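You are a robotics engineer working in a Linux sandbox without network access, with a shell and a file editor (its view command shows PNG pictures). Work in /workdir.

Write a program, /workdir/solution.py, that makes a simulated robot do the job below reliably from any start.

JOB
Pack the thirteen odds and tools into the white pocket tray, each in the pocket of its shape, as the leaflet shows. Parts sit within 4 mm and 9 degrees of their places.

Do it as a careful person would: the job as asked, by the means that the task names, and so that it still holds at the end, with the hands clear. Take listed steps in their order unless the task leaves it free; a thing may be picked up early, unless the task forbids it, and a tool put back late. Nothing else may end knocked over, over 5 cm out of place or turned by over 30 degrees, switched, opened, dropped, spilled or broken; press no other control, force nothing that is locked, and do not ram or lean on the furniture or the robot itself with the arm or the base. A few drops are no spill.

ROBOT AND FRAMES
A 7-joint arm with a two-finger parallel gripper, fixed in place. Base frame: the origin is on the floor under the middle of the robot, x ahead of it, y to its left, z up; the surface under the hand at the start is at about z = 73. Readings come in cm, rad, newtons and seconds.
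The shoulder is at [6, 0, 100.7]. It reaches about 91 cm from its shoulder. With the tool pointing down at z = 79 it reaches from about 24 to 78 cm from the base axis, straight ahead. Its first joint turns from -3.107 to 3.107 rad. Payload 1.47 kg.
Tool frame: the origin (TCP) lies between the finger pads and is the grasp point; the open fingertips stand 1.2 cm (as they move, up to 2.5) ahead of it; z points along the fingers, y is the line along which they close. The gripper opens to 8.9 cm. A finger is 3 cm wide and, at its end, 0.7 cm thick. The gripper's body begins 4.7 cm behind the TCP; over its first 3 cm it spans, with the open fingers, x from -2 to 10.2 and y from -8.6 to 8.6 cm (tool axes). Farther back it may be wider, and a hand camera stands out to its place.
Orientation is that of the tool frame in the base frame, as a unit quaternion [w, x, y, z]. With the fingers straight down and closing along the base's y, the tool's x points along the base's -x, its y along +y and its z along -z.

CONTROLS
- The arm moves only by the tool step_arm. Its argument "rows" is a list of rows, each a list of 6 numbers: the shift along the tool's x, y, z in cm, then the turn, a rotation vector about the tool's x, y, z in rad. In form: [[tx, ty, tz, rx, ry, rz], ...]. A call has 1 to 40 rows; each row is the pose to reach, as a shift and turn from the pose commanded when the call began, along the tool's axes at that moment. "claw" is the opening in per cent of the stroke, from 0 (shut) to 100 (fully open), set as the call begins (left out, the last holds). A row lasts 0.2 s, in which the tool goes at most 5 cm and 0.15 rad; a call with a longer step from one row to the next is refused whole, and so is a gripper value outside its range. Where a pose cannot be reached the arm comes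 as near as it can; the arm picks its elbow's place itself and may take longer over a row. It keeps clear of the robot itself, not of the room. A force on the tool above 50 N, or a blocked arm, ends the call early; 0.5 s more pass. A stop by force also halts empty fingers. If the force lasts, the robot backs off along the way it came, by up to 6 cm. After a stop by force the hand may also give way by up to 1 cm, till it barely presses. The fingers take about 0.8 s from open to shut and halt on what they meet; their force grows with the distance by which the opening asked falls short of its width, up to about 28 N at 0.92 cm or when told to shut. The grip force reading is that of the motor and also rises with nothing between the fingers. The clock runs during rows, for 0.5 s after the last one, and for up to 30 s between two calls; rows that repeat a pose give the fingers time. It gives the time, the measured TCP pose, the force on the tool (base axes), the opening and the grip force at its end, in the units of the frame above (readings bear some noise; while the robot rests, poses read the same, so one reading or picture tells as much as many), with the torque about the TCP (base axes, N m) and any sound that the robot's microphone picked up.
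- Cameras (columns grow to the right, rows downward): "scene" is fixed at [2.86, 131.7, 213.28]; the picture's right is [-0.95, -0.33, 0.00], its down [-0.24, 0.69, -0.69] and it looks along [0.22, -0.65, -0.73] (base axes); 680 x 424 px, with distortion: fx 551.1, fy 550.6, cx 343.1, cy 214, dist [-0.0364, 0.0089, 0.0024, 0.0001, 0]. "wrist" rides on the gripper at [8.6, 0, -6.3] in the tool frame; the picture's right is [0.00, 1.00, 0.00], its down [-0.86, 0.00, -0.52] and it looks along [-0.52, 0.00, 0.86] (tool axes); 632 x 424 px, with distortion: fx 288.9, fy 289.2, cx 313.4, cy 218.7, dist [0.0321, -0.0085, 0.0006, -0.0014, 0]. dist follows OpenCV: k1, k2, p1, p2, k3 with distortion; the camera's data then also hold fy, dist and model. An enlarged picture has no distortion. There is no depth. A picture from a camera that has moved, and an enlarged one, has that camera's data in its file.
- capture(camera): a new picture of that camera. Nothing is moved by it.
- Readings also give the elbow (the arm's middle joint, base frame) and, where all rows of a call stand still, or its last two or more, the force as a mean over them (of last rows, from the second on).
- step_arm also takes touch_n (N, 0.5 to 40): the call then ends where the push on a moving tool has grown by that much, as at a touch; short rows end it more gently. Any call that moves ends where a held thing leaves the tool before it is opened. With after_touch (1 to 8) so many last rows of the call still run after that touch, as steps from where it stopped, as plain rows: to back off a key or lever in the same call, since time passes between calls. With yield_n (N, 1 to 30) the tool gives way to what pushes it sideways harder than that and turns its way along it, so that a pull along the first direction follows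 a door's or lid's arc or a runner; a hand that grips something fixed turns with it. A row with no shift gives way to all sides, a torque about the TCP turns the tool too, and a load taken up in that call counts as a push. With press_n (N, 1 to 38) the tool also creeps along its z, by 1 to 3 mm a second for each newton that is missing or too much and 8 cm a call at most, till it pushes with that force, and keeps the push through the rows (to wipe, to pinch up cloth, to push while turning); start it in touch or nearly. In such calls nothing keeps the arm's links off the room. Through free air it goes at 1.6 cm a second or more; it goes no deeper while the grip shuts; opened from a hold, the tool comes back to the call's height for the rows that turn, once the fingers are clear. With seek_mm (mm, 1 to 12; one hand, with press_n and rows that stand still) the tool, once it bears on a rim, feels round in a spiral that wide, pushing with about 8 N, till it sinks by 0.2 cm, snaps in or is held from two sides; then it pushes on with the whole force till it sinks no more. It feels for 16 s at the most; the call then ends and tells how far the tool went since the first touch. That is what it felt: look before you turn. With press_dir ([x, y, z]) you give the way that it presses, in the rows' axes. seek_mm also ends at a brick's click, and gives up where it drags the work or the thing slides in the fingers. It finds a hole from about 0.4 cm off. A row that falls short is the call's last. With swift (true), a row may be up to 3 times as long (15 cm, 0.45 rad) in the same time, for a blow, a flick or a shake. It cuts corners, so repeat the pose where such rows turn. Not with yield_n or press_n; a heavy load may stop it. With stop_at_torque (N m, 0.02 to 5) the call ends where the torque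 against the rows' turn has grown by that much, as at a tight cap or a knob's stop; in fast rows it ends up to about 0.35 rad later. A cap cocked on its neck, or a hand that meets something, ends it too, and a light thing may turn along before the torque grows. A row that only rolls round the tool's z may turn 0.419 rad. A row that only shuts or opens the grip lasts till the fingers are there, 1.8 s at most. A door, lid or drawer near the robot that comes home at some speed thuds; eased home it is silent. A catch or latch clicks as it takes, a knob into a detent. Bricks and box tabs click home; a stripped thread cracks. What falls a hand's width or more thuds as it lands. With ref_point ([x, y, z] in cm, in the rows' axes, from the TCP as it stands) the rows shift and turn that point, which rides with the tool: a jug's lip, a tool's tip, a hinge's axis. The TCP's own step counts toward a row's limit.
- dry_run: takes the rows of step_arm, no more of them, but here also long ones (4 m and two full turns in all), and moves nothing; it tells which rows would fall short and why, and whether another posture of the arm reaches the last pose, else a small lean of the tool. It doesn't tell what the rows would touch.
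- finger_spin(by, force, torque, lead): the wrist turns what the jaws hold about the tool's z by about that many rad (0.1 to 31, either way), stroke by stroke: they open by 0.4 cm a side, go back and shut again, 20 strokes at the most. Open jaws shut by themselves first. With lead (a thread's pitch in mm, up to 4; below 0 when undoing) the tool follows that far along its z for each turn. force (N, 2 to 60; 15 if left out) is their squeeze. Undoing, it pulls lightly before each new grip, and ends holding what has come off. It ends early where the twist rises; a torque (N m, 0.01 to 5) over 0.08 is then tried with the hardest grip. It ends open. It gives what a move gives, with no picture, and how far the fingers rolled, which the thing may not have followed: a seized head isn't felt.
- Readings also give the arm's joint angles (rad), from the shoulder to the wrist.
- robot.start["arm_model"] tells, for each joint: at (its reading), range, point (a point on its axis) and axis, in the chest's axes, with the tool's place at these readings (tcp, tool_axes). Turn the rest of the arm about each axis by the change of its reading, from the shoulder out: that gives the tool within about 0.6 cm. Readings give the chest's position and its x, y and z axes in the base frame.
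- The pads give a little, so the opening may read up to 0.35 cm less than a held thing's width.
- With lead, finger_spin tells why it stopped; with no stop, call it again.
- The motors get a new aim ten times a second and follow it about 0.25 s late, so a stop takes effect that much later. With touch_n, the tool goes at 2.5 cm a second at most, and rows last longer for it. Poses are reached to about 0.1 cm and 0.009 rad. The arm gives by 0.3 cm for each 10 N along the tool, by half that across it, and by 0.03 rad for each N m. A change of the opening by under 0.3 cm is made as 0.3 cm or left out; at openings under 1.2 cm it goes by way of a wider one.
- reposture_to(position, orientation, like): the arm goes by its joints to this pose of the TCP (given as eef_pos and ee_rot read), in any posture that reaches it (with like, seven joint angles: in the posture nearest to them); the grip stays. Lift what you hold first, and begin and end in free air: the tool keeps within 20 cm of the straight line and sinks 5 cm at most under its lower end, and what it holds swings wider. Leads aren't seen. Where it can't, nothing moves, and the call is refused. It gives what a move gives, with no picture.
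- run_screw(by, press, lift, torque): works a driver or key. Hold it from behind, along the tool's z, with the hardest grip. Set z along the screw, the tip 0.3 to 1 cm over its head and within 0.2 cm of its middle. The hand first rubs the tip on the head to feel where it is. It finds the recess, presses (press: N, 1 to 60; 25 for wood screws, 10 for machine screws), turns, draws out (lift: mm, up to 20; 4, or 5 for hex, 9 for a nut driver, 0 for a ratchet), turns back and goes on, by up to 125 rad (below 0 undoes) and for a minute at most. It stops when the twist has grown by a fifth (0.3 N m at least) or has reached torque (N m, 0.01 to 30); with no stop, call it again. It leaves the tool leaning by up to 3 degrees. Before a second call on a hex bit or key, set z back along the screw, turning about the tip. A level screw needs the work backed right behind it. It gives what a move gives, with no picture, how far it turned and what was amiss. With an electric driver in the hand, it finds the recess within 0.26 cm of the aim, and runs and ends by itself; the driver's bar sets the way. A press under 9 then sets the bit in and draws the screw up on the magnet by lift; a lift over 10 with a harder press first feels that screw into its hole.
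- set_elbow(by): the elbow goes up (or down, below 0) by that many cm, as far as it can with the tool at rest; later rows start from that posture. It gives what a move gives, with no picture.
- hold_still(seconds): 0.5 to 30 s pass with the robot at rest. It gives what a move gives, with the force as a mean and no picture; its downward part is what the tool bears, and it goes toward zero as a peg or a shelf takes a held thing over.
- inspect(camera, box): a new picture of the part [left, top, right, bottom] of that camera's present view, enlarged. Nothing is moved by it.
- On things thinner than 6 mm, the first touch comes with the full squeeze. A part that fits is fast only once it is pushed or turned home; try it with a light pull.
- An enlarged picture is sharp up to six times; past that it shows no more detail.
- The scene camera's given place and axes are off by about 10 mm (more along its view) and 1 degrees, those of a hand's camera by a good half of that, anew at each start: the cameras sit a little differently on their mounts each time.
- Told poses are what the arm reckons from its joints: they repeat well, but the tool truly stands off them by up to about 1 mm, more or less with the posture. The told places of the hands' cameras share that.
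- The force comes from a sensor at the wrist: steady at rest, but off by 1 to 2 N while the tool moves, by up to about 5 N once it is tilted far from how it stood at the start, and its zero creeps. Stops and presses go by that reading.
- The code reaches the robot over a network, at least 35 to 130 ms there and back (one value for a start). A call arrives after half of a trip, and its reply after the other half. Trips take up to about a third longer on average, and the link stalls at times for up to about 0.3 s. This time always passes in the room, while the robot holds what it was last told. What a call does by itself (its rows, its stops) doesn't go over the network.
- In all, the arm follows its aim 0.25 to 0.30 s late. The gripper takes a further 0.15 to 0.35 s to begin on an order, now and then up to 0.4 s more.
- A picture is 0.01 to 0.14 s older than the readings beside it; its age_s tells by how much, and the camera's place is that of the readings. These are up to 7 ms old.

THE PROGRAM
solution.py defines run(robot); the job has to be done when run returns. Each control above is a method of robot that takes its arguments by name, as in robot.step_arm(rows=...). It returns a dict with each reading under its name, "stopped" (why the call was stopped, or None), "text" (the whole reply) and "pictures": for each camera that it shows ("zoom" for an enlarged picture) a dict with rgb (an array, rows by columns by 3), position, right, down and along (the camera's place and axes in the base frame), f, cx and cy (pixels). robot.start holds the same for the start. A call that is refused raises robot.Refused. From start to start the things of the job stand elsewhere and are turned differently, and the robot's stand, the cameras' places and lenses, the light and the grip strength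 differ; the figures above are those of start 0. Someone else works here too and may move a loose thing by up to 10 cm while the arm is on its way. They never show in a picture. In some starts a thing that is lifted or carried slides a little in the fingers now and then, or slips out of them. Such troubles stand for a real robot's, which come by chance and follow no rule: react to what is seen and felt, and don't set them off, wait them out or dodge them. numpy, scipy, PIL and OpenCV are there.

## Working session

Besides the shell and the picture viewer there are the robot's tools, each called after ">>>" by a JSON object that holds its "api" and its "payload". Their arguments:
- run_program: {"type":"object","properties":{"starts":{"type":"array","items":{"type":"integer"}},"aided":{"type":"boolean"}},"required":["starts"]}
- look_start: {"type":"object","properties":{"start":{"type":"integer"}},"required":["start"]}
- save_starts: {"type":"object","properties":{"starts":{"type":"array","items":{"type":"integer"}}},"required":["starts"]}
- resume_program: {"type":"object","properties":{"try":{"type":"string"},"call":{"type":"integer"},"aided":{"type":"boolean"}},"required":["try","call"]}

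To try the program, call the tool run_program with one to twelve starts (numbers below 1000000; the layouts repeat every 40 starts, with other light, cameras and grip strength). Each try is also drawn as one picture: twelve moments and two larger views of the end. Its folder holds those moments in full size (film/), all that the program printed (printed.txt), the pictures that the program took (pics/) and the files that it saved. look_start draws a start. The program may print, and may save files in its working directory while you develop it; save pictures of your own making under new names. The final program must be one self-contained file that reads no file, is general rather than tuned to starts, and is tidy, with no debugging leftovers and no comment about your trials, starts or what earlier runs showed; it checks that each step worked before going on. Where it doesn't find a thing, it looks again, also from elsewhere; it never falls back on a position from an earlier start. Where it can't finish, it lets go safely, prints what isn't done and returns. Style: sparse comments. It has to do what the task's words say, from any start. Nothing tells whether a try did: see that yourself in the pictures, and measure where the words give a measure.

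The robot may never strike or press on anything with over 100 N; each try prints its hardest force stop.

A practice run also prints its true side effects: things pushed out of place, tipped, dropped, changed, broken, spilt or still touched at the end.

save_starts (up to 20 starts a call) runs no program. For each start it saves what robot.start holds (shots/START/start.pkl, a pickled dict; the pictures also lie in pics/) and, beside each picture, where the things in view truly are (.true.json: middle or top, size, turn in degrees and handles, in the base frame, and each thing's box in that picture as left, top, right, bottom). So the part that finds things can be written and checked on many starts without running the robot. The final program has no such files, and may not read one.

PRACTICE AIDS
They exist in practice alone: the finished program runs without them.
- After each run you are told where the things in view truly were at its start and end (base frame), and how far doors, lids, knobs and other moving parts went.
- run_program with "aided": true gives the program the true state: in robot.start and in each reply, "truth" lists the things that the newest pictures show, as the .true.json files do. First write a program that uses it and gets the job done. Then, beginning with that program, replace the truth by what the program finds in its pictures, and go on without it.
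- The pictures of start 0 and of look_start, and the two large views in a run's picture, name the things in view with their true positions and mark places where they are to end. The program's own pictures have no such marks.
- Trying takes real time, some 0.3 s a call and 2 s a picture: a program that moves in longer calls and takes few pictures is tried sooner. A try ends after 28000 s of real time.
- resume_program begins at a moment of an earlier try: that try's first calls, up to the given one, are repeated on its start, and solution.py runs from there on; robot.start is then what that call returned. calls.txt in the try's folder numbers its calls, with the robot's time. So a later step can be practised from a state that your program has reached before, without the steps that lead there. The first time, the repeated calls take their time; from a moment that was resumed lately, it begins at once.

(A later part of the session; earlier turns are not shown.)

```bash
cd /workdir; cat src/e_plan.py src/d_arm.py
```

```text
# ---------------------------------------------------------------- where things are, and how to take them

TILTS = (0, 0.25, 0.5, 0.78, 1.03, -0.25, -0.54, -0.79)
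SKEWS = ((0, 0), (0, 0.22), (0, -0.22), (0.35, 0), (-0.35, 0), (0.7, 0), (-0.7, 0))
PAD_GAP = 0.2


@functools.lru_cache(None)
def hand_points(opening):
    """Points on the outside of the fingers, and with a margin those of the gripper, its camera and the wrist."""
    tip = tip_depth(opening)
    profile = ((0, 0), (0, 0.7), (1.3, 0), (1.3, 1.05), (2.5, 1.05), (3.6, 1.1),
               (4.4, 1.9), (5.3, 3.9), (6, 4.9), (7.5, 4.9))
    points = [(x, side * (opening / 2 + out), tip - back)
              for back, out in profile for x in (-1.5, -0.5, 0.5, 1.5) for side in (1, -1)]
    points += itertools.product((-2.7, 2.7), (-4.5, -2.2, 0, 2.2, 4.5), (-4.5, -6.5))
    points += itertools.product((4.5, 6.2, 8, 9.5, 11), (-1.8, 0, 1.8), (-5.2, -9))
    return np.vstack([points] + [ring(5.2, z, 14) for z in (-9, -11.5, -14, -17, -20, -23)])


def strain(tool):
    """The reach that is left at this pose, how far the last joint is turned, and where the joint before it can be."""
    flange = tool[:3, 3] - 24.7 * tool[:3, 2]
    back = SHOULDER - flange
    local = back @ tool[:3, :3]
    span = np.hypot(np.hypot(*local[:2]) - 7.6, local[2])
    elbow = (0.55 * back + UP * np.sqrt(max(0, 32.4 ** 2 - span ** 2 / 4))) @ tool[:3, :3]
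    return 64.9 - span, abs(heading(-elbow)), flange + np.outer((7.6, -7.6), tool[:3, :2] @ unit(elbow[:2]))


def posture_cost(tool):
    spare, twist, _ = strain(tool)
    spare = min(spare, strain(shifted(tool, 8 * UP))[0])
    camera = np.hypot(*(apply(tool, (10, 0, -7)) - SHOULDER)[:2])
    if spare < 0.6 or twist > 2.9:
        return np.inf
    return 0.5 * max(0, 4 - spare) + 3 * max(0, twist - 2.4) + 0.4 * max(0, 18 - camera)


def closing_axes(part, up, tight):
    """Nearly level directions in the part's frame across which it can be gripped, each with its width."""
    size = np.r_[(part.body[:, 1] - part.body[:, 0])[:2], part.high[2] - part.low[2]]
    if part.kind == "block":
        axes = [(np.eye(3)[k], size[k]) for k in range(part.turns == 1, 3) if abs(up[k]) < 0.45]
    elif part.kind == "drum" and abs(up[2]) > 0.9:
        axes = [(axis, size[1]) for axis in ring(1, 0, 24)[:12:1 + tight]]
    else:
        side = unit(np.cross(part.axis, up))
        axes = [(apply(pose(turn=lean * part.axis), side), size[1]) for lean in (0, 0.22, -0.22)[:1 + 2 * part.turns]]
        axes += [(UP, size[2])] * bool(tight and abs(up[2]) < 0.45)
    return [(sign * axis, width) for axis, width in axes for sign in (1, -1)]


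def seat_fingers(part, axes, width, floors, aside):
    """Where the fingers cover most of the part while their tips stay above both floors.

    axes: the tool's, in the part's frame. floors: up direction, least height, and the cost of going lower.
    aside: how far off the middle they have to be. Returns the tool's pose in the part's frame and what the hold costs.
    """
    middle, size = part.body.mean(1), part.body[:, 1] - part.body[:, 0]
    by_ends = abs(axes[2, 1]) > 0.7
    middle[2] = part.middle[2] if by_ends else middle[2]
    size = size * (np.abs(axes[:, 1]) < 0.5 if part.kind == "block" or by_ends else part.axis)
    face = ((np.arange(60)[:, None] + 0.5) * (0.819173, 0.671044, 0.549700) % 1 - 0.5) * size @ axes[:, ::2]
    tips = np.dstack(np.meshgrid(aside or np.arange(-2, 2.1, 0.25), np.arange(-2.5, 2.5, 0.08))).reshape(-1, 2)
    cover = (np.clip((1.5 - np.abs(face[:, 0] - tips[:, :1])) / 0.3, 0, 1)
             * np.clip((tips[:, 1:] - face[:, 1]) / 0.4, 0, 1) * (tips[:, 1:] - face[:, 1] < 3.3))
    share = cover.mean(1)
    off_centre = np.linalg.norm(cover @ face, axis=1) / (cover.sum(1) + 1e-9)
    cost = np.where(share > 0.13, 1 - np.sqrt(share), np.inf) + 0.1 * off_centre + 0.03 * np.abs(tips[:, 0])
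    places = middle + tips @ axes[:, ::2].T
    for up, least, price in floors:
        lowest = places @ up - 1.5 * abs(axes[:, 0] @ up) - (width / 2 + 0.7) * abs(axes[:, 1] @ up)
        cost += price * np.maximum(0, least - lowest)
    best = cost.argmin()
    return frame(*axes.T, places[best] - axes[:, 2] * tip_depth(width)), 4 * cost[best]


class Item:
    """One part of the job. T is its pose, None while it is lost; once it is known for sure, its outline will do."""

    def __init__(self, name, part, x, y, turn):
        self.name, self.part = name, part
        self.seat = pose((x, y, TRAY_TOP - part.depth), (0, 0, turn))
        self.T = self.last = None
        self.packed = self.marks_read = self.sure = False
        self.ends_read = True
        self.roll = self.times_rolled = 0
        self.false_leads, self.failed_picks, self.blank_faces = [], [], []

    def put(self, T, sure):
        if self.T is None:
            self.blank_faces = []
        if self.T is None or np.linalg.norm((T - self.T)[:3, 3]) > 1 or angle_between(T, self.T) > 0.3:
            self.marks_read = False
        self.T = self.last = settle(self.part, T)
        self.sure = sure

    def update(self, T, sure):
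        """Takes up a new sighting. While the part hasn't moved, it keeps its own among the poses that look alike."""
        if angle_between(T, self.T) > 0.2:
            twins, count = self.part.twins(T) if self.part.inlay else [T], self.part.turns or 72
            same = min((P @ pose(turn=(0, 0, 2 * PI * k / count)) for P in twins for k in range(count)),
                       key=lambda P: angle_between(P, self.T))
            if np.linalg.norm((same - self.T)[:3, 3]) < 0.5 and angle_between(same, self.T) < 0.2:
                T = same
        tumbled = min(T[2, :3] @ self.T[2, :3], T[:3, 2] @ self.T[:3, 2]) < 0.7
        self.put(T, sure)
        if tumbled:
            self.doubt()

    def doubt(self):
        """Forgets what only a close look can tell, as after a fall."""
        self.packed = self.marks_read = self.sure = False
        self.ends_read = self.part.inlay is None

    def seats(self):
        count = self.part.repeats if self.marks_read else self.part.turns or 24
        return [self.seat @ pose(turn=(0, 0, 2 * PI * k / count)) for k in range(count)]


class Move:
    """A way to take a part and set it down. hand: the tool in the part's frame; target: in the tray's if home.

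    skew: how far the hand comes in turned and leaning against the part's sides, where it can't come in square.
    """

    def __init__(self, hand, width, skew, target=None, home=False):
        self.hand, self.width, self.skew, self.target, self.home = hand, width, skew, target, home
        self.span = width / np.cos(skew[0]) + 3 * abs(np.tan(skew[0])) + 1.5 * abs(skew[1])
        self.opening = self.span + 1.0

    def swung(self, T, share=1.0):
        """The part's pose once the closing fingers have turned it into line with them."""
        tool = T @ self.hand
        pivot = apply(tool, (0, 0, tip_depth(self.width)))
        turn = self.skew[0] * UP + self.skew[1] * np.cross(tool[:3, 1], UP)
        return pose(pivot + 0.6 * abs(self.skew[1]) * UP, turn * share) @ shifted(T, -pivot)

    def pick(self, T):
        return self.swung(T) @ self.hand


class Scene:
    def __init__(self):
        self.items = [Item(*step) for step in STEPS]
        self.tray = self.leaflet = self.aerial = None
        self.clutter = self.room = np.zeros(PLAN.shape[:2], np.uint8)

    @property
    def table(self):
        return self.tray[2, 3]

    def move_tray(self, T):
        for item in self.items:
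            if item.packed:
                item.T = T @ inv(self.tray) @ item.T
        self.tray = T

    def load(self):
        return [(item.part, inv(self.tray) @ item.T) for item in self.items if item.packed]

    def target(self, move):
        return self.tray @ move.target if move.home else move.target

    def seat(self, item):
        return min((self.tray @ seat for seat in item.seats()), key=lambda T: angle_between(T, item.T))

    def is_home(self, item):
        part, T, seat = item.part, item.T, self.seat(item)
        off = apply(T, part.middle) - apply(seat, part.middle)
        lift = off[2] + np.abs(T[2, :2]) @ part.high[:2]
        return np.hypot(*off[:2]) < 0.35 and lift < 0.65 * part.depth and angle_between(T, seat) < 0.2

    def map_table(self, views):
        """Notes the room among the parts, and what else lies about on the table."""
        self.clutter, self.room = find_clutter(views, self.tray), np.zeros(PLAN.shape[:2], np.uint8)
        outlines = [footprint(shape, T) for shape, T in self.things() if isinstance(shape, Part)]
        outlines.append(footprint(TRAY_BULK, self.tray))
        cv2.fillConvexPoly(self.room, cv2.convexHull(np.vstack(outlines)), 1)
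        for outline in outlines:
            cv2.fillConvexPoly(self.clutter, outline, 0)
            cv2.polylines(self.clutter, [outline], True, 0, 11)
        self.clutter = cv2.dilate(self.clutter, np.ones((5, 5), np.uint8))

    def things(self, but=None):
        things = [(item.part, item.T) for item in self.items if item is not but]
        things += [(LEAFLET, self.leaflet), (AERIAL_BULK, self.aerial)]
        return [(shape, T) for shape, T in things if T is not None]

    def over_tray(self, point, margin=0.0):
        return (np.abs(apply(inv(self.tray), point)[:2]) < np.array([15, 10.5]) + margin).all()

    def near_tray(self, item):
        """Whether the part may be resting on the tray."""
        return TRAY_BULK.distance(apply(inv(self.tray) @ item.T, item.part.points) * (1, 1, 0)).min() < 0.1

    def clearance(self, points, but=None, table=True):
        """The least distance, up to 3, from these points to anything; they may come near the table and the tray's top."""
        local = apply(inv(self.tray), points)
        over, beside = local[:, 2] - TRAY_TOP, (np.abs(local[:, :2]) - TRAY_BULK.high[:2]).max(1)
        least = min(3.0, local[:, 2].min() + 0.8 if table else 3.0, np.maximum(beside, over + 0.8 * (over > 0.03)).min())
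        for shape, T in self.things(but):
            local = apply(inv(T), points)
            local = local[((local > shape.low - 3) & (local < shape.high + 3)).all(1)]
            if len(local):
                least = min(least, shape.distance(local).min() - 0.5 * (not isinstance(shape, Part)))
        return least

    def headroom(self, tool, width, home):
        """How far above this pose the tool must stay for the fingertips to keep off the tray or the table."""
        tips = apply(tool, hand_points(round(width, 1)))[:, 2].min()
        return max(-0.1, self.table + TRAY_TOP * home + 0.1 - tips)

    def room_cost(self, tool, opening, but=None):
        wrist = np.vstack([ring(5, -3, 8), -6 * UP])
        points = np.vstack([apply(tool, hand_points(round(opening, 1))), *(wrist + joint for joint in strain(tool)[2])])
        gap = self.clearance(points, but)
        return np.inf if gap < 0.2 else 3 * max(0, 0.9 - gap) + 1.5 * self.cluttered(points)

    def cluttered(self, points):
        column, row = plan_cell(points[points[:, 2] < self.table + 7.7]).T
        return self.clutter[row, column].any()

    def free_spots(self, item):
        """Places near the arm where the part can be set down on the bare table."""
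        radius = np.linalg.norm(PLAN - SHOULDER[:2], axis=2)
        taken = np.uint8((self.clutter > 0) | (self.room == 0))
        for shape, T in self.things(item) + [(TRAY_BULK, self.tray)]:
            cv2.fillConvexPoly(taken, footprint(shape, T), 1)
        free = cv2.distanceTransform(1 - taken, cv2.DIST_L2, 5) / 2
        worth = (np.minimum(free, item.part.radius + 6) - 0.03 * np.linalg.norm(PLAN - item.T[:2, 3], axis=2)
                 - 0.4 * np.maximum(0, np.abs(radius - 47) - 12) - 99 * (free < 3.5))
        spots = []
        for _ in range(5):
            spots.append(PLAN[np.unravel_index(worth.argmax(), worth.shape)])
            worth[np.linalg.norm(PLAN - spots[-1], axis=2) < 7] = -999
        return [np.r_[spot, self.table] for spot in spots]

    def moves_home(self, item, present):
        seats = [(0.0, self.tray @ seat) for seat in item.seats() if item.T[2, 2] > 0.7 and not item.roll]
        return self.moves(item, item.T, seats, True, present)

    def moves_aside(self, item, present):
        """Moves to the table that leave the part better placed: upright, or else a step nearer to that."""
        part, up = item.part, item.T[2, :3]
        spots = list(enumerate(self.free_spots(item)))
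        ahead = heading((self.tray @ item.seat)[:3, 0])
        standing, headlong = ([(0.4 * k + 0.6 * abs(yaw), part.resting(turn_of(pose(turn=(0, 0, ahead + yaw)) @ T), spot))
                               for k, spot in spots for yaw in np.arange(-5, 7) * PI / 6]
                              for T in (np.eye(4), pose(turn=(PI, 0, 0))))
        sides = [unit(up * (1, 1, 0))] if part.kind == "drum" and abs(up[2]) < 0.9 else ring(1, 0, 4)
        lying = [(0.4 * k, part.resting(turn_of(pose(turn=UP * (heading(spot - SHOULDER) + yaw))
                                                @ inv(frame(-UP, np.cross(UP, side), side, 0))), spot))
                 for k, spot in spots for yaw in (-1.57, -1.05, 1.05, 1.57) for side in sides
                 if up[2] < 0.7 and part.turns != 1]
        useful = {}
        for tight in (False, True):
            yield from self.moves(item, item.T, standing[::1 + 2 * tight], False, present, tight)
            for move in self.moves(item, item.T, lying, False, present, tight):
                if id(move.target) not in useful:
                    useful[id(move.target)] = any(self.moves(item, move.target, standing, False, present))
                if useful[id(move.target)]:
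                    yield move
        if up[2] < -0.7:
            yield from self.moves(item, item.T, headlong[::3], False, present, True)

    def moves(self, item, T, targets, home, present, tight=False):
        """Ways to bring the part from the pose T to one of the targets, given as (cost, pose); cheapest first.

        tight: also by poorer holds, which keep the fingers off what is near the part.
        """
        part, up, middle = item.part, T[2, :3], apply(T, item.part.middle)
        floors = [self.table] * (not self.over_tray(middle)) + [self.table + TRAY_TOP] * int(self.over_tray(middle, 4))
        floors += [floors[-1] + 0.8, floors[-1] + 1.6] * tight
        skews = [(turn, lean) for turn, lean in SKEWS
                 if (not turn or part.turns == 1) and (not lean or part.kind == "block")]
        drop_price = 50 if not home else 1.5 if part is MARKER else 0.8  # the marker rolls if it falls far
        options, holds = [], {}
        for (axis, width), tilt, floor, aside in itertools.product(closing_axes(part, up, tight), TILTS, floors,
                                                                   (0, 0.9, -0.9, 1.8, -1.8)[:1 + 4 * tight]):
            down = unit(axis * (axis @ up) - up)
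            z = down * np.cos(tilt) + np.cross(axis, down) * np.sin(tilt)
            axes = np.column_stack([np.cross(axis, z), axis, z])
            for extra, target in targets:
                end_up = target[2, :3]
                end_tilt, end_lean = np.arctan2(axes[:, 0] @ end_up, -z @ end_up), abs(axis @ end_up)
                if end_lean > (0.3 if part.kind == "rod" and not home else 0.05) or not -0.85 < end_tilt < 1.1:
                    continue
                key = (floor, aside, *axes.round(3).ravel(), *end_up.round(3))
                if key not in holds:
                    end_floor = self.table + TRAY_TOP * home + PAD_GAP - target[2, 3]
                    hand, cost = seat_fingers(part, axes, width, [(up, floor + 0.3 - T[2, 3], 50),
                                                                  (end_up, end_floor, drop_price)], aside)
                    holds[key] = hand, [(cost + np.abs(skew) @ (6, 24) + posture_cost(pick)
                                         + 0.2 * angle_between(present, pick)
                                         + 3 * sum(alike(pick, failed) for failed in item.failed_picks) ** 2, skew)
                                        for skew in skews for pick in [Move(hand, width, skew).pick(T)]]
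                hand, picks = holds[key]
                if min(picks)[0] < 30:
                    place = target @ hand
                    cost = (extra + posture_cost(place) + 0.1 * width + 0.1 * angle_between(T @ hand, place)
                            + 16 * end_lean + sum(abs(t) * (2.5 if t < 0 else 1.5) for t in (tilt, end_tilt)))
                    options += [(cost + more, Move(hand, width, skew, target, home)) for more, skew in picks
                                if cost + more < 30]
        options.sort(key=lambda option: option[0])
        ready, picks = [], {}
        for cost, move in options + [(np.inf, None)]:
            while ready and ready[0][0] <= cost:
                yield ready.pop(0)[1]
            if move is None:
                return
            key = id(move.hand), move.skew
            if key not in picks:
                picks[key] = self.pick_cost(item, T, move)
            more, move.opening = picks[key]
            if more < np.inf:
                more += self.place_cost(item, move.target @ move.hand, move, 0.35)
            if more < np.inf and (home or self.clearance(apply(move.target, part.surface[0]), item) > 0.7):
                move.cost = cost + more
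                move.target = inv(self.tray) @ move.target if home else move.target
                ready = sorted(ready + [(cost + more, move)], key=lambda option: option[0])

    def place_cost(self, item, tool, move, least):
        """What letting go at this pose costs; by then the part has to be at least so deep in its pocket."""
        raised = self.headroom(tool, move.width, move.home)
        if move.home and item.part.depth - raised < least:
            return np.inf
        return self.room_cost(shifted(tool, raised * UP), move.width + 1.0, item)

    def pick_cost(self, item, T, move):
        """What closing in on the part costs, and how wide to open for it."""
        if any(move.skew) and min(self.clearance(apply(move.swung(T, share), item.part.surface[0]), item)
                                  for share in (0.5, 1)) < 0.4:
            return np.inf, STROKE
        plays = np.array([0.7] if move.skew[1] else [2.4, 1.6, 1.0])
        return min((self.room_cost(move.pick(T), opening, None if T is item.T else item) + 0.4 * k, opening)
                   for k, opening in enumerate(np.minimum(move.span + plays, STROKE)))

    def drags(self, item, present, tipping):
        """Ways to draw the part into the open by its top, or to tip it by its edge: the tool's pose and the stroke."""
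        points = apply(item.T, item.part.surface[0])
        height = points[:, 2].max()
        top, sides = points[points[:, 2] > height - 0.3], points[points[:, 2] > points[:, 2].min() + 0.6]
        top = np.r_[top[np.linalg.norm(top - top.mean(0), axis=1).argmin(), :2], height + tip_depth(0)]
        ways, leads, turns = ring(3.5, 0, 16), (0, 0.5), np.arange(4) * PI / 2
        if tipping:
            across = unit(np.cross(UP, item.T[:3, 0]))
            top += across * ((apply(item.T, item.part.middle) - top) @ across)
            ways = [2.1 * side * across for side in (1, -1) if side * item.roll >= 0 or item.roll > 1]
            ways = [way for way in ways if self.clearance(sides + way, item, False) > 0.3]
            leads, turns = [0.9 if not item.roll else 0.65 if item.roll > 1 else 0.4], turns[1::2]
        options = []
        for way in ways:
            gain = sum(self.clearance(sides + share * way, item, False) for share in (0.3, 0.6, 1))
            gain += 2 * self.room[tuple(plan_cell(top + 2 * way)[::-1])]
            for turn, lead, tilt in itertools.product(turns, leads, (0, 0.4)):
                outward = np.cross(unit((top - SHOULDER) * (1, 1, 0)), UP)
                tool = (pose(top + lead * unit(way), tilt * outward) @ pose(turn=(0, 0, heading(way) + turn))
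                        @ pose(turn=(PI, 0, 0)))
                cost = sum(posture_cost(T) + self.room_cost(T, 0, item) for T in (tool, shifted(tool, way)))
                if cost < np.inf:
                    cost += abs(np.sin(turn)) + 8 * tilt + 0.2 * angle_between(present, tool)
                    options.append((cost - gain, tool, way))
        return [option[1:] for option in sorted(options, key=lambda option: option[0])]


# ---------------------------------------------------------------- the arm

STROKE = 8.9
CAMERA_PITCH = 0.544


def tip_depth(opening):
    """How far the fingertips stand ahead of the TCP."""
    return np.sqrt(5.5 ** 2 - ((opening - 1.8) / 2) ** 2) - 2.97


def finger_hulls(opening):
    """Convex pieces of both fingers in the tool frame, a little oversize."""
    tip, gap = tip_depth(opening), opening / 2
    plate = box(-1.65, 1.65, gap - 0.12, gap + 0.85, tip - 1.6, tip + 0.12)
    shank = box(-1.7, 1.7, gap - 0.12, gap + 1.25, tip - 5.0, tip - 1.0)
    knuckle = np.vstack([box(-1.9, 1.9, gap + 0.3, gap + 2.0, tip - 5.5, tip - 3.5),
                         box(-1.9, 1.9, gap + 0.3, gap + 4.6, tip - 7.0, tip - 5.2)])
    return [piece * (1, side, 1) for piece in (plate, shank, knuckle) for side in (1, -1)]


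def pad_frame(tool, opening):
    """The frame in the middle of the pads: y the way they close, z upward."""
    level = unit(np.cross(tool[:3, 1], UP))
    return frame(level, tool[:3, 1], np.cross(level, tool[:3, 1]), apply(tool, (0, 0, tip_depth(opening) - 0.8)))


def to_polar(T):
    """A tool pose as bearing, radius and height about the first joint, its lean, and its twist (0: camera outward)."""
    offset = T[:3, 3] - SHOULDER
    bearing = heading(offset)
    local = pose(turn=(0, 0, -bearing)) @ T
    axis = np.cross(-UP, local[:3, 2])
    lean = unit(axis) * np.arctan2(np.linalg.norm(axis), -local[2, 2])
    twist = heading((pose(turn=-lean) @ local)[:3, 0])
    return np.array([bearing, np.hypot(*offset[:2]), T[2, 3], lean[0], lean[1], twist])


def from_polar(polar):
    bearing, radius, z, lean_x, lean_y, twist = polar
    return (pose((*SHOULDER[:2], z), (0, 0, bearing)) @ pose((radius, 0, 0), (lean_x, lean_y, 0))
            @ pose(turn=(0, 0, twist)) @ pose(turn=(PI, 0, 0)))


def between(a, b, step, turn):
    """Poses after a up to b, both polar, so that the wrist never passes its stop."""
    length = np.linalg.norm([(b[0] - a[0]) * max(a[1], b[1]), b[1] - a[1], b[2] - a[2]])
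    angle = np.hypot(abs(b[0] - a[0] + b[5] - a[5]) + 0.3 * abs(b[0] - a[0]), np.linalg.norm(b[3:5] - a[3:5]))
    count = int(max(1, np.ceil(length / step), np.ceil(angle / turn)))
    return [from_polar(a + (b - a) * (i + 1) / count) for i in range(count)]


def straight(A, B, step, turn=0.1):
    change = turn_of(inv(A) @ B)
    shift = B[:3, 3] - A[:3, 3]
    count = int(max(1, np.ceil(np.linalg.norm(shift) / step), np.ceil(np.linalg.norm(change) / turn)))
    return [shifted(A @ pose(turn=change * t), shift * t) for t in (np.arange(count) + 1) / count]


class Arm:
    """The robot's calls in terms of poses. aim is the commanded pose of the tool, tool the measured one."""

    def __init__(self, robot):
        self.robot = robot
        self.offset, self.fix = np.zeros(3), np.eye(4)
        self.slipped_at = None
        self.note(robot.start)
        self.aim = self.tool
        self.mount = inv(self.tool) @ View(robot.start["pictures"]["wrist"]).told

    def note(self, reply):
        w, x, y, z = reply["ee_rot"]
        self.reading = pose(reply["eef_pos"], Rotation.from_quat([x, y, z, w]).as_rotvec())
        self.tool = shifted(self.reading, self.offset)
        self.opening = float(np.clip(reply["opening"], 0, STROKE))
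        self.joints, self.clock, self.stopped = reply["joint angles"], reply["clock"], reply.get("stopped") or ""
        if "left the tool" in self.stopped:
            self.slipped_at = self.tool

    def polar(self):
        polar = to_polar(self.aim)
        if abs(polar[5]) > 2.4 and abs(self.joints[6]) > 2:
            polar[5] = wrap(polar[5] + self.joints[6]) - self.joints[6]
        return polar

    def path(self, corners, step=3.5):
        """The poses from here through these polar corners."""
        corners = [self.polar()] + list(corners)
        return [T for a, b in zip(corners, corners[1:]) for T in between(a, b, step, 0.13)]

    def rows(self, poses):
        steps = [inv(self.aim) @ T for T in poses]
        return [[float(v) for v in (*step[:3, 3], *turn_of(step))] for step in steps]

    def follow(self, poses, opening=None, settle=2, **options):
        """Runs through these poses; False if the arm stopped or fell short."""
        poses = list(poses) + [poses[-1]] * settle
        if opening is not None:
            options["claw"] = float(np.clip(100 * opening / STROKE, 0, 100))
        for i in range(0, len(poses), 40):
            batch = poses[i:i + 40]
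            try:
                self.note(self.robot.step_arm(rows=self.rows(batch), **options))
            except self.robot.Refused:
                trace('REFUSED')
                return False
            options.pop("claw", None)
            miss = inv(batch[-1]) @ self.tool
            if self.stopped or np.linalg.norm(miss[:3, 3]) > 0.4 or np.linalg.norm(turn_of(miss)) > 0.04:
                trace('short', self.stopped[:60], miss[:3, 3].round(2), turn_of(miss).round(2)) if 'touch_n' not in options else 0
                self.aim = self.tool
                return False
            self.aim = batch[-1]
        return True

    def line(self, T, step=2.0, **options):
        return self.follow(straight(self.aim, T, step), **options)

    def rise(self, by):
        return self.line(shifted(self.aim, by * UP), step=1.2)

    def grip(self, opening):
        self.follow([self.aim], opening)

    def can_follow(self, poses):
        rows = np.array(self.rows(poses[i] for i in np.unique(np.linspace(0, len(poses) - 1, 40).round().astype(int))))
        for before, turn in zip(rows[:, 3:], rows[1:, 3:]):
            turn += 2 * PI * unit(turn) * np.round((before - turn) @ unit(turn) / (2 * PI))
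        try:
            reply = self.robot.dry_run(rows=rows.tolist())
        except self.robot.Refused:
            return False
        trace('dry', reply["would fall short"][-150:]) if "would fall short" in reply else 0
        return "would fall short" not in reply

    def reposture(self, polar):
        """Goes by the joints to this pose, with the elbow up and the wrist unflipped."""
        T = from_polar(polar)
        x, y, z, w = Rotation.from_matrix(T[:3, :3]).as_quat().tolist()
        try:
            self.note(self.robot.reposture_to(position=(T[:3, 3] - self.offset).tolist(), orientation=[w, x, y, z],
                                              like=[float(polar[0]), -0.2, 0, 1.9, 0, 1.45, -float(polar[5])]))
        except self.robot.Refused:
            trace('reposture refused')
            return False
        self.aim = self.tool
        trace('repostured', np.round(self.joints, 2), self.stopped)
        return not self.stopped

    def raise_elbow(self):
        try:
            self.note(self.robot.set_elbow(by=20))
        except self.robot.Refused:
            pass

    def view(self, picture):
        view = View(picture, self.fix)
        view.tool, view.reading = view.told @ inv(self.mount), self.reading
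        for piece in finger_hulls(self.opening):
            view.cover(view.blind, apply(view.tool, piece))
        return view

    def look(self, box=None):
        """Takes a picture; its camera data also give the tool's pose more truly than the readings do."""
        if box is None:
            view = self.view(self.robot.capture(camera="wrist")["pictures"]["wrist"])
            self.offset = (view.tool - self.reading)[:3, 3]
            self.aim = self.tool = view.tool
            return view
        return self.view(self.robot.inspect(camera="wrist", box=[int(v) for v in box])["pictures"]["zoom"])
```

```bash
cd /workdir; sed -n 222,330p src/f_job.py
```

```text
            return None
        if fit.support < 0.5:
            trace('tray lost', round(fit.support, 2), fit.seen)
            return False
        scene.move_tray(upright(fit.T, scene.table))
        return fit

    def regain_tray(self):
        scene = self.scene
        for aside, back in ((0, 0), (12, 6), (-12, 6)):
            self.travel(self.station_over(scene.tray, 24, aside, back))
            view = self.arm.look()
            if self.held:
                view.cover(view.blind, apply(view.tool @ self.grip, self.held.part.points))
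            fit = find_tray(view, scene.table, scene.load())
            trace('tray again', round(fit.support, 2), fit.seen, (fit.T - scene.tray)[:3, 3].round(1))
            if fit.support > 0.5:
                scene.move_tray(upright(fit.T, scene.table))
                return True
        return False

    def sight(self, views, item, thorough):
        """The best fit of the item where it should be, or else near there; None if it can't be seen from here."""
        scene, part, view = self.scene, item.part, views[0]
        things = scene.things(item) + [(TRAY_BULK, scene.tray)]
        mask = masked(view, things, apply(item.T, part.middle))
        if judge(view, part, Fit(item.T), mask).visible < 0.5:
            return None
        plain = [view.without(TRAY.rims(scene.tray)) for view in views] if scene.near_tray(item) else views
        fit = (fit_in_depth(plain, part, item.T, things) if len(views) > 1
               else fit_pose(plain, part, item.T, LYING, 0.4, things))
        fit.rating = max(judge(view, part, fit, mask).rating, 0.8 * fit.support * item.sure)
        if fit.rating > SEEN + 0.1:
            return fit
        fits = search(view, part, scene.table, item.T[:3, 3], 15, things, UPRIGHT + part.tumbles() * thorough)
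        if len(views) > 1:
            leads = sorted(search_tray(view, part, scene.tray, scene.things(item)), key=lambda lead: -lead.rating)
            fits += [judge(view, part, fit_in_depth(plain, part, lead.T, things), mask) for lead in leads[:2]]
        return max([fit] + fits, key=lambda fit: fit.rating)

    def refresh(self, views, first=None):
        """Checks the tray and the loose parts near the hand; the first counts as lost if it isn't there."""
        scene = self.scene
        if self.sight_tray(views) is False:
            self.regain_tray()
            return False
        for item in sorted(scene.items, key=lambda item: item is not first):
            if item.T is None or item.packed or item is self.held:
                continue
            if item is not first and np.linalg.norm((item.T - views[0].tool)[:2, 3]) > 24:
                continue
            fit = self.sight(views if item is first else views[:1], item, item is first)
            trace('sight', item.name, fit and (round(fit.rating, 2), round(fit.support, 2), round(fit.visible, 2), (fit.T - item.T)[:3, 3].round(2))) if item is first or fit and (fit.rating < SEEN + 0.1 or np.linalg.norm((fit.T - item.T)[:3, 3]) > 1) else 0
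            if fit and fit.rating > SEEN - 0.1 * (item.sure and np.linalg.norm((fit.T - item.T)[:3, 3]) < 0.5):
                item.update(fit.T, item.sure or item is first)
            elif item is first:
                item.false_leads.append(apply(item.T, item.part.middle))
                item.T = None
        return True

    def look_closely(self, item, view):
        """Reads from an enlarged picture which way up and round the part is, if that is open. True if it did."""
        part, scene = item.part, self.scene
        ends = not item.ends_read and any(part.top_shown(T, view.eye) > 0.4 for T in part.twins(item.T))
        marks = part.marks and not item.marks_read and item.T[2, 2] > 0.9
        if not (ends or marks):
            return False
        view = self.zoom(view, apply(item.T, part.points))
        T = fit_pose([view], part, item.T, LYING, 0.15, scene.things(item) + [(TRAY_BULK, scene.tray)]).T
        if ends:
            T, item.blank_faces = read_ends(view, part, T, item.blank_faces)
            item.ends_read = True
        if part.marks and T[2, 2] > 0.9:
            T, item.marks_read = read_marks(view, part, T), True
        item.T = item.last = T
        return True

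    def hunt(self, item, fallen=True):
        """Looks for a lost part, first near where it was, then everywhere; in the end a faint lead will do."""
        scene, leads = self.scene, []
        if fallen:
            item.doubt()
        self.hunts += 1
        bearing = to_polar(scene.tray)[0] + 0.12 * (self.hunts % 3 - 1)
        stations = [self.station_over(T, 25, aside, back) for T in (item.last, scene.tray) if fallen and T is not None
                    for aside, back in ((0, 0), (7, 8), (-7, 8))]
        for station in stations + [self.station(bearing + turn, radius, lean, 29) for turn, radius, lean in SURVEY]:
            self.travel(station, STROKE)
            view = self.look()
            if self.sight_tray([view]) is False:
                self.regain_tray()
            leads += self.scan(view, item.part, fallen)
            self.assign(leads, [item], SEEN + 0.1)
            if item.T is not None:
                return True
        self.assign(leads, [item], 0.2)
        if item.T is None:
            item.false_leads.clear()
        return item.T is not None

    # ------------------------------------------------ taking a part

    def first_in_reach(self, item, moves, beyond):
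        """The first of the moves that the arm can make; beyond collects the poses that it can't reach."""
        def in_reach(*stages):
            return self.arm.can_follow(self.arm.path(to_polar(shifted(T, z * UP)) for T, z in stages))

        limit = len(beyond) + 16
        for move in moves:
```

```bash
cd /workdir; cat src/c_zfind.py src/b_parts.py
```

```text
# ---------------------------------------------------------------- finding parts

PER_CM = 3.0
LYING = (1, 1, 0.06, 0.01, 0.01, 0.3)
ASKEW = (0.6, 0.6, 0.6, 0.25, 0.25, 0.25)
SEATED = (0.1, 0.1, 0.05, 0.005, 0.005, 0.03)
UPRIGHT = ((0, 0, 0),)


@functools.lru_cache(None)
def top_layers(part, tumble):
    """The part from above: for each material its colour, its height and a fine mask."""
    T = part.resting(tumble, np.zeros(3))
    half = int((part.radius + 1.2) * PER_CM)
    steps = np.arange(-3 * half - 1, 3 * half + 2) / (3 * PER_CM)
    spots = np.dstack([*np.meshgrid(steps, steps), np.zeros((len(steps),) * 2)]).reshape(-1, 3)
    t, solid = part.cast(apply(inv(T), 200 * UP), (spots - 200 * UP) @ T[:3, :3])
    colour = np.where(np.isfinite(t), part.colours[solid], -1)
    return [(c, np.median(200 * (1 - t[colour == c])), np.float32(colour == c).reshape(len(steps), -1))
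            for c in set(colour) - {-1} if (colour == c).sum() > 20]


def edge_field(image):
    """How surely an edge runs through each pixel, as two maps: a vector at twice the edge's angle."""
    dx, dy = (np.atleast_3d(cv2.Sobel(image, -1, *order)) for order in ((1, 0), (0, 1)))
    field = ((dx + 1j * dy) ** 2).mean(2)
    field /= np.abs(field) + 300
    return np.float32([field.real, field.imag])


@functools.lru_cache(None)
def top_patterns(part, tumble, yaw, by_edges):
    layers = top_layers(part, tumble)
    total = sum(mask.sum() ** 0.3 for _, _, mask in layers)
    patterns = []
    for _, _, mask in layers:
        size = len(mask)
        turned = cv2.warpAffine(mask, cv2.getRotationMatrix2D((size // 2,) * 2, -np.degrees(yaw), 1), (size, size))
        small = cv2.resize(turned, (size // 3,) * 2, interpolation=cv2.INTER_AREA)
        around = np.maximum(cv2.GaussianBlur(small, (0, 0), 0.6 * PER_CM) - small, 0)
        edges = edge_field(15 * small)
        pattern = edges / np.hypot(*edges).sum() if by_edges else [small / small.sum() - 0.5 * around / around.sum()]
        patterns += [layer * mask.sum() ** 0.3 / total for layer in pattern]
    return patterns


def sightings(view, part, level, tumble, centre, radius, mask, by_edges=False):
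    """Where the picture, seen from above, is most like the part's top in its colours or its edges: (score, pose)."""
    low, high = centre[:2] - radius - part.radius - 1, centre[:2] + radius + part.radius + 1
    x, y = np.meshgrid(*(np.arange(a, b, 1 / PER_CM) for a, b in zip(low, high)))
    maps = []
    for colour, height, _ in top_layers(part, tumble):
        uv = view.project(np.dstack([x, y, np.full_like(x, level + height)]))
        layers = edge_field(view.sample(uv)) if by_edges else [view.sample(uv, view.odds(colour, 1)[view.cells])]
        maps += [layer * (view.sees(uv) & (view.pick(mask, uv) == 0)) for layer in layers]
    turns = 1 if any(tumble) else part.turns
    step = PI / (40 if part.radius > 7 else 20 if part.radius > 5 else 12)
    yaws = np.arange(0, 2 * PI / turns - 0.01, step) if turns else [0.0]
    scores = np.array([sum(cv2.filter2D(layer, -1, pattern)
                           for layer, pattern in zip(maps, top_patterns(part, tumble, yaw, by_edges))) for yaw in yaws])
    best = scores.max(0) * (np.hypot(x - centre[0], y - centre[1]) < radius)
    peaks = np.argwhere((best == maximum_filter(best, 7)) & (best > 0.3))
    lying = part.resting(tumble, np.zeros(3))
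    return [(best[p], pose((x[p], y[p], level), (0, 0, yaws[scores[:, p[0], p[1]].argmax()])) @ lying)
            for p in sorted(map(tuple, peaks), key=lambda p: -best[p])[:8]]


def colour_votes(view, part, T, shifts, mask, floor=0.0):
    """For each shift in the picture and each point of the part's near side: the odds of its colour there."""
    points, normals, colour = part.surface
    facing = (unit(apply(inv(T), view.eye) - points) * normals).sum(1)
    keep = (facing > 0.15) & (apply(T, points)[:, 2] > floor)
    kinds = 2 * colour[keep] + (normals[keep] @ T[2, :3] > 0.55)
    uv = view.project(apply(T, points[keep])) + shifts[:, None]
    seen = view.sees(uv) & (view.pick(mask, uv) == 0)
    votes = np.zeros(seen.shape, np.float32)
    for kind in set(kinds):
        votes[:, kinds == kind] = view.odds(kind // 2, kind % 2)[view.pick(view.cells, uv[:, kinds == kind])]
    return votes * seen, seen, facing[keep], colour[keep]


def slide(view, part, T, mask):
    """Shifts a pose a little to where its colours agree best."""
    middle = apply(T, part.middle)
    shifts = (np.argwhere(np.ones((5, 5))) - 2) * 0.22 * view.f / np.linalg.norm(middle - view.eye)
    votes, _, facing, _ = colour_votes(view, part, T, shifts, mask)
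    score = votes @ facing / facing.sum() - 0.02 * np.abs(np.argwhere(np.ones((5, 5))) - 2).sum(1)
    moved = view.on_level([view.project(middle) + shifts[score.argmax()]], middle[2])[0]
    return score.max(), shifted(T, moved - middle)


def judge(view, part, fit, mask, floor=0.0):
    """Rates a fit by its outline and its colours above the level floor, from 0 to 1."""
    votes, seen, facing, colour = colour_votes(view, part, fit.T, np.zeros((1, 2)), mask, floor)
    weight = facing * seen[0]
    agree = np.clip(votes[0] / 2 + 0.75, 0, 1)
    each = [(agree @ (weight * (colour == c)) + 1) / (weight[colour == c].sum() + 2) for c in set(colour)]
    fit.visible = weight.sum() / max(facing.sum(), 1)
    fit.rating = fit.support * np.sqrt(agree @ weight / max(weight.sum(), 1) * min(each, default=0))
    fit.rating *= 1 if fit.T[2, 2] > 0.7 else 0.9
    return fit


def settle(part, T):
    """The same pose, with a rod rolled so that its z points up."""
    if part.kind != "rod":
        return T
    side = unit(np.cross(UP, T[:3, 0]))
    level = frame(T[:3, 0], side, np.cross(T[:3, 0], side), apply(T, part.middle))
    return level @ pose(-part.middle)


def read_marks(view, part, T):
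    """Turns the pose about the part's axis to where its marks stand out most."""
    def contrast(P):
        mark, beside = (view.sample(view.project(apply(P, points))[None])[0] for points in part.marks)
        return np.linalg.norm(mark - (beside if part.turns else np.median(beside, axis=0)), axis=1).mean()

    yaws = [0, PI] if part.turns else np.linspace(-PI, PI, 60, endpoint=False) / part.repeats
    return max((T @ pose(turn=(0, 0, yaw)) for yaw in yaws), key=contrast)


def read_ends(view, part, T, blank):
    """Tells the part's top from the faces like it by its inlay; if none shows that, it is on one not yet seen.

    blank: the directions of the faces that are known to lack it. Returns the pose, and these directions anew.
    """
    def contrast(P):
        inlay, beside = (np.median(view.sample(view.project(apply(P, points))[None])[0], axis=0) for points in part.inlay)
        return np.linalg.norm(inlay - beside) / np.linalg.norm(inlay + beside + 20)

    twins = part.twins(T)
    shown = [P for P in twins if part.top_shown(P, view.eye) > 0.25]
    best = max(shown, key=contrast, default=T)
    trace('ends', [(round(part.top_shown(P, view.eye), 2), round(contrast(P), 2)) for P in twins], np.round(blank, 1).tolist())
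    if contrast(best) > 0.19:
        return best, [P[:3, 2] for P in twins if P is not best]
    for known in (blank, []):
        known = known + [P[:3, 2] for P in shown]
        if left := [P for P in twins if all(P[:3, 2] @ normal < 0.8 for normal in known)]:
            return max(left, key=lambda P: P[2, 2] + 0.2 * (P is twins[0])), known


def read_roll(view, T):
    """How far the screwdriver has rolled from its rest, in which the black stripes are at its sides."""
    def greenness(angle):
        line = np.linspace((-5.8, 0, 0), (-2.2, 0, 0), 9) + 1.2 * np.array([0, np.cos(angle), 1 + np.sin(angle)])
        rgb = view.sample(view.project(apply(T, line))[None])[0]
        return np.median(rgb @ (-1, 2, -1) / (rgb.sum(1) + 15))

    green = [greenness(angle) for angle in np.radians(np.arange(30, 151, 10))]
    trace('roll', np.round(green, 1))
    return np.repeat((PI / 4, PI / 2, -PI / 4), (4, 5, 4))[np.argmin(green)] * (min(green) < 0.33 * max(green))


def masked(view, things, before=None):
    """The pixels that these things cover; with before, only the parts that are nearer than that point."""
    mask = np.zeros_like(view.blind)
    for shape, T in things:
        if before is None or (isinstance(shape, Part) and
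                              np.linalg.norm(apply(T, shape.middle) - view.eye) < np.linalg.norm(before - view.eye)):
            view.cover(mask, apply(T, shape.points))
    return mask


def fit_in_depth(views, part, T, things):
    """The best fit to two views of a part that may lie anyhow, and nearer or farther than this pose."""
    T = fit_pose(views[:1], part, T, ASKEW, 0.4, things).T
    ray = unit(apply(T, part.middle) - views[0].eye)
    return max((fit_pose(views, part, shifted(T, by * ray), ASKEW, 0.4, things) for by in (0, -0.9, 0.9, 1.8)),
               key=lambda fit: fit.support)


def guesses(view, part, level, centre, radius, mask, tumbles):
    return sorted((slide(view, part, T, mask) for tumble in tumbles
                   for _, T in sightings(view, part, level, tumble, centre, radius, mask)), key=lambda guess: -guess[0])


def search(view, part, level, centre, radius, things, tumbles=UPRIGHT):
    """Fits of the part lying on this level within radius of centre."""
    mask = masked(view, things)
    fits = [judge(view, part, fit_pose([view], part, T, LYING, 0.4, things), mask)
            for score, T in guesses(view, part, level, centre, radius, mask, tumbles)[:3 + len(tumbles)] if score > -0.3]
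    return [fit for fit in fits if fit.visible > 0.55]


def search_tray(view, part, tray, things):
    """Fits of the part lying anyhow on the tray, whose own colours and rims mustn't be taken for it."""
    mask = masked(view, things)
    on_tray = view.against(masked(view, [(TRAY_BULK, tray)]) & ~mask)
    view, tumbles = view.without(TRAY.rims(tray)), UPRIGHT + part.tumbles() + part.leanings()
    level = tray[2, 3] + TRAY_TOP
    by_edges = sorted((guess for tumble in tumbles
                       for guess in sightings(view, part, level, tumble, tray[:3, 3], 19, mask, True)),
                      key=lambda guess: -guess[0])
    by_colour = guesses(on_tray, part, level, tray[:3, 3], 19, mask, tumbles)
    fits = [fit_pose([view], part, T, ASKEW, 0.4, things) for _, T in by_colour[:20] + by_edges[:8]]
    return [judge(view, part, fit, masked(view, things, apply(fit.T, part.middle))) for fit in fits]


# ---------------------------------------------------------------- the parts

def block(length, width, z0, z1, bevel=0.0):
    return box(-length / 2, length / 2, -width / 2, width / 2, z0, z1, bevel)


def cut(points, z0, z1):
    return np.column_stack([points[:, :2], np.clip(points[:, 2], z0, z1)])


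def drum(radius, z0, z1, chamfer=0.0, at=(0, 0), sides=32):
    top = [(z1 - chamfer, radius), (z1, radius - chamfer)] if chamfer else [(z1, radius)]
    return lathe([(z0, radius)] + top, at, sides)


def ring(radius, z, count, at=(0, 0), turn=0.0):
    a = np.arange(count) * 2 * PI / count + turn
    return np.column_stack([at[0] + radius * np.cos(a), at[1] + radius * np.sin(a), np.full(count, z)])


class Part(Shape):
    """Its frame lies in the middle of its underside, x along its length.

    kind: "rod" lies along x, "drum" stands along z, "block" has flat sides. body: the box that the fingers may take.
    marks: pairs of points that differ in colour, which tell how it is turned; they repeat so many times a turn.
    inlay: where both ends have the same shape, points on the top's inlay and points beside it.
    """

    def __init__(self, kind, solids, body, depth, marks=None, repeats=0, inlay=None):
        super().__init__(solids)
        self.kind, self.depth, self.marks, self.repeats, self.inlay = kind, depth, marks, repeats, inlay
        self.body = np.array(body, float).reshape(3, 2)
        self.turns = {"drum": 0, "block": 2}[kind] if self.radius < 5 else 1
        self.axis = np.array({"rod": (1, 0, 0), "drum": UP, "block": (0, 0, 0)}[kind], float)
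        points, normals, solid = self.skin(900)
        colour = self.colours[solid]
        share = np.sqrt(np.bincount(colour).astype(float) + 1e-9)
        keep = np.arange(len(points)) * 0.618034 % 1 < 260 / (share.sum() * share[colour])
        self.surface = points[keep], normals[keep], colour[keep]

    def resting(self, turn, place):
        """Its pose when turned so and set down on this place."""
        T = pose(turn=turn)
        return shifted(T, place - np.r_[apply(T, self.middle)[:2], apply(T, self.points)[:, 2].min()])

    def tumbles(self):
        """The ways that it can lie after a fall, as turns."""
        sides = ((PI / 2, 0, 0), (-PI / 2, 0, 0), (0, PI / 2, 0), (0, -PI / 2, 0), (PI, 0, 0))
        return {0: sides[::4], 1: sides[:2] * (self.kind == "block"), 2: sides}[self.turns]

    def leanings(self):
        """The ways that it can lean on something."""
        return tuple(tuple(np.divide(turn, 2)) for turn in self.tumbles() if turn[0] != PI)

    def twins(self, T):
        """The poses that differ only by the inlay: turned over, and rolled if its section is square."""
        count = 4 if self.kind == "block" and np.ptp((self.high - self.low)[1:]) < 0.1 else 2
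        return [T @ pose(self.middle, (2 * PI * k / count, 0, 0)) @ pose(-self.middle) for k in range(count)]

    def top_shown(self, T, eye):
        return unit(eye - apply(T, self.middle)) @ T[:3, 2]


SCREWDRIVER = Part("rod", [("green", rod([(-7.52, 0.9), (-7.25, 1.2), (-0.3, 1.2), (0.5, 0.7)], 1.2)),
                           ("steel", rod([(0.5, 0.22), (6.5, 0.22), (7.45, 0.08)], 1.2, 12))],
                   (-6.0, -0.4, -1.2, 1.2, 0, 2.4), 1.3)
BRUSH = Part("block", [("red", box(-6.38, 0.2, -0.8, 0.8, 0.3, 1.44, 0.3)),
                       ("red", box(-0.25, 1.1, -1.24, 1.24, 0.18, 1.58, 0.25)),
                       ("steel", box(0.8, 3.44, -1.3, 1.3, 0.14, 1.66, 0.05)),
                       ("black", box(3.44, 6.44, -1.2, 1.2, 0.17, 1.63))],
             (-0.2, 3.0, -1.3, 1.3, 0.1, 1.7), 0.8)
MARKER = Part("rod", [("white", rod([(-5.98, 0.76), (-5.8, 0.95), (2.23, 0.95)], 0.95)),
                      ("blue", rod([(-5.57, 0.965), (-4.58, 0.965)], 0.95)),
                      ("blue", rod([(2.23, 1.0), (5.9, 1.0), (6.03, 0.88)], 0.95))],
              (-2.5, 2.5, -0.95, 0.95, 0, 1.9), 0.9)
FUSE_HOLDER = Part("block", [("white", block(5.6, 2.4, 0, 2.38, 0.12)), ("brick", block(3.2, 1.2, 2.38, 2.4))],
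                   (-2.8, 2.8, -1.2, 1.2, 0, 2.4), 1.2, inlay=(block(2, 0.4, 2.4, 2.4), block(3, 1.8, 2.4, 2.4)))
TIMER = Part("drum", [("orange", lathe([(0, 2.37), (0.22, 2.59), (2.21, 2.59), (2.42, 2.38)])),
                      ("white", drum(2.24, 2.42, 2.44)), ("black", drum(0.78, 2.44, 3.1, 0.08, sides=24))],
             (-2.6, 2.6, -2.6, 2.6, 0, 2.3), 1.1,
             marks=(ring(1.8, 2.44, 12), ring(1.8, 2.44, 60)), repeats=12)
BUZZER = Part("drum", [("black", drum(2.0, 0, 1.92)), ("steel", drum(1.65, 1.92, 2.15))],
              (-2, 2, -2, 2, 0, 1.9), 1.0, inlay=(ring(1.0, 2.15, 12), ring(1.85, 1.92, 12)))
CHARGER = Part("block", [("white", block(4.8, 3.6, 0, 2.8, 0.3)), ("black", block(1.3, 0.6, 2.8, 2.81))],
               (-2.4, 2.4, -1.8, 1.8, 0.2, 2.6), 1.2,
               marks=(box(-0.3, 0.3, 0.1, 0.15, 2.81, 2.81), box(-1.3, 1.3, -0.5, 0.5, 2.8, 2.8)), repeats=1,
               inlay=(block(0.6, 0.2, 2.8, 2.8), block(2.6, 1.6, 2.8, 2.8)))
TRANSFORMER = Part("block", [("iron", block(3.96, 2.96, 0, 3.14)),
                             ("yellow", cut(block(2.56, 2.97, 2, 3.6, 0.38), 3.14, 4))],
                   (-2, 2, -1.5, 1.5, 0, 3.0), 1.3)
BOTTLE = Part("block", [("wine", block(4.17, 2.17, 0, 5.02, 0.25)), ("gold", drum(0.8, 5.02, 6.8, 0.08, sides=24))],
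              (-2.1, 2.1, -1.1, 1.1, 0.2, 4.8), 1.6)
BATTERY = Part("block", [("teal", cut(block(2.58, 1.68, 0, 4.54, 0.16), 0, 3.35)),
                         ("copper", cut(block(2.58, 1.68, 0, 4.54, 0.16), 3.35, 5)),
                         ("steel", drum(0.34, 4.54, 4.8, 0.05, (0.63, 0), 12)),
                         ("steel", drum(0.27, 4.54, 4.8, 0.05, (-0.63, 0), 12))],
               (-1.3, 1.3, -0.85, 0.85, 0.1, 4.4), 1.6,
               marks=(ring(0.3, 4.8, 12, (0.64, 0)), ring(0.55, 4.55, 12, (0.64, 0))), repeats=1)
CAPACITOR = Part("drum", [("navy", drum(1.24, 0, 4.18, 0.11)), ("steel", drum(0.93, 4.18, 4.2))],
                 (-1.25, 1.25, -1.25, 1.25, 0, 4.0), 1.6,
                 marks=(np.vstack([ring(0.06, z, 8, (x, 0)) for x in (-0.5, 0.5) for z in (4.22, 4.3, 4.38)]),
                        np.vstack([ring(r, 4.2, 16) for r in (0.2, 0.5, 0.75)])),
                 repeats=2, inlay=(ring(0.6, 4.2, 12), ring(1.08, 4.18, 12)))
MOTOR = Part("drum", [("black", drum(1.6, 0, 0.7)), ("can", drum(1.6, 0.7, 3.77, 0.14)),
                      ("can", drum(0.15, 3.77, 4.69, sides=8)), ("gold", drum(0.44, 4.69, 5.25, 0.05, sides=12))],
             (-1.6, 1.6, -1.6, 1.6, 0, 3.6), 1.6)

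# The stub aerial is no part of the job, but stands high and is easily knocked over.
AERIAL = Part("drum", [("steel", lathe([(0, 1.15), (1.0, 1.15), (1.6, 0.7)])),
                       ("black", drum(0.6, 1.6, 7, 0.1, sides=20))], (0,) * 6, 0)
AERIAL_BULK = Shape([("black", drum(1.3, 0, 7, sides=12))])

# The leaflet's steps: name, part, and its pocket's x, y and turn on the tray.
STEPS = [("screwdriver", SCREWDRIVER, -5.96, -8.2, 0), ("brush", BRUSH, 7, -4, 0), ("marker", MARKER, -7.5, -4, 0),
         ("fuse holder", FUSE_HOLDER, 9.5, -8.2, 0), ("timer", TIMER, -10.8, 1.2, 0), ("buzzer", BUZZER, -3.5, 1.2, 0),
         ("charger", CHARGER, 4, 1.2, 0), ("transformer", TRANSFORMER, 11.2, 1.2, 0), ("bottle", BOTTLE, -11, 7.4, 0),
         ("battery", BATTERY, -5.2, 7.4, PI / 2), ("first capacitor", CAPACITOR, 0, 7.4, 0),
         ("second capacitor", CAPACITOR, 5.2, 7.4, 0), ("motor", MOTOR, 11.2, 7.4, 0)]
```

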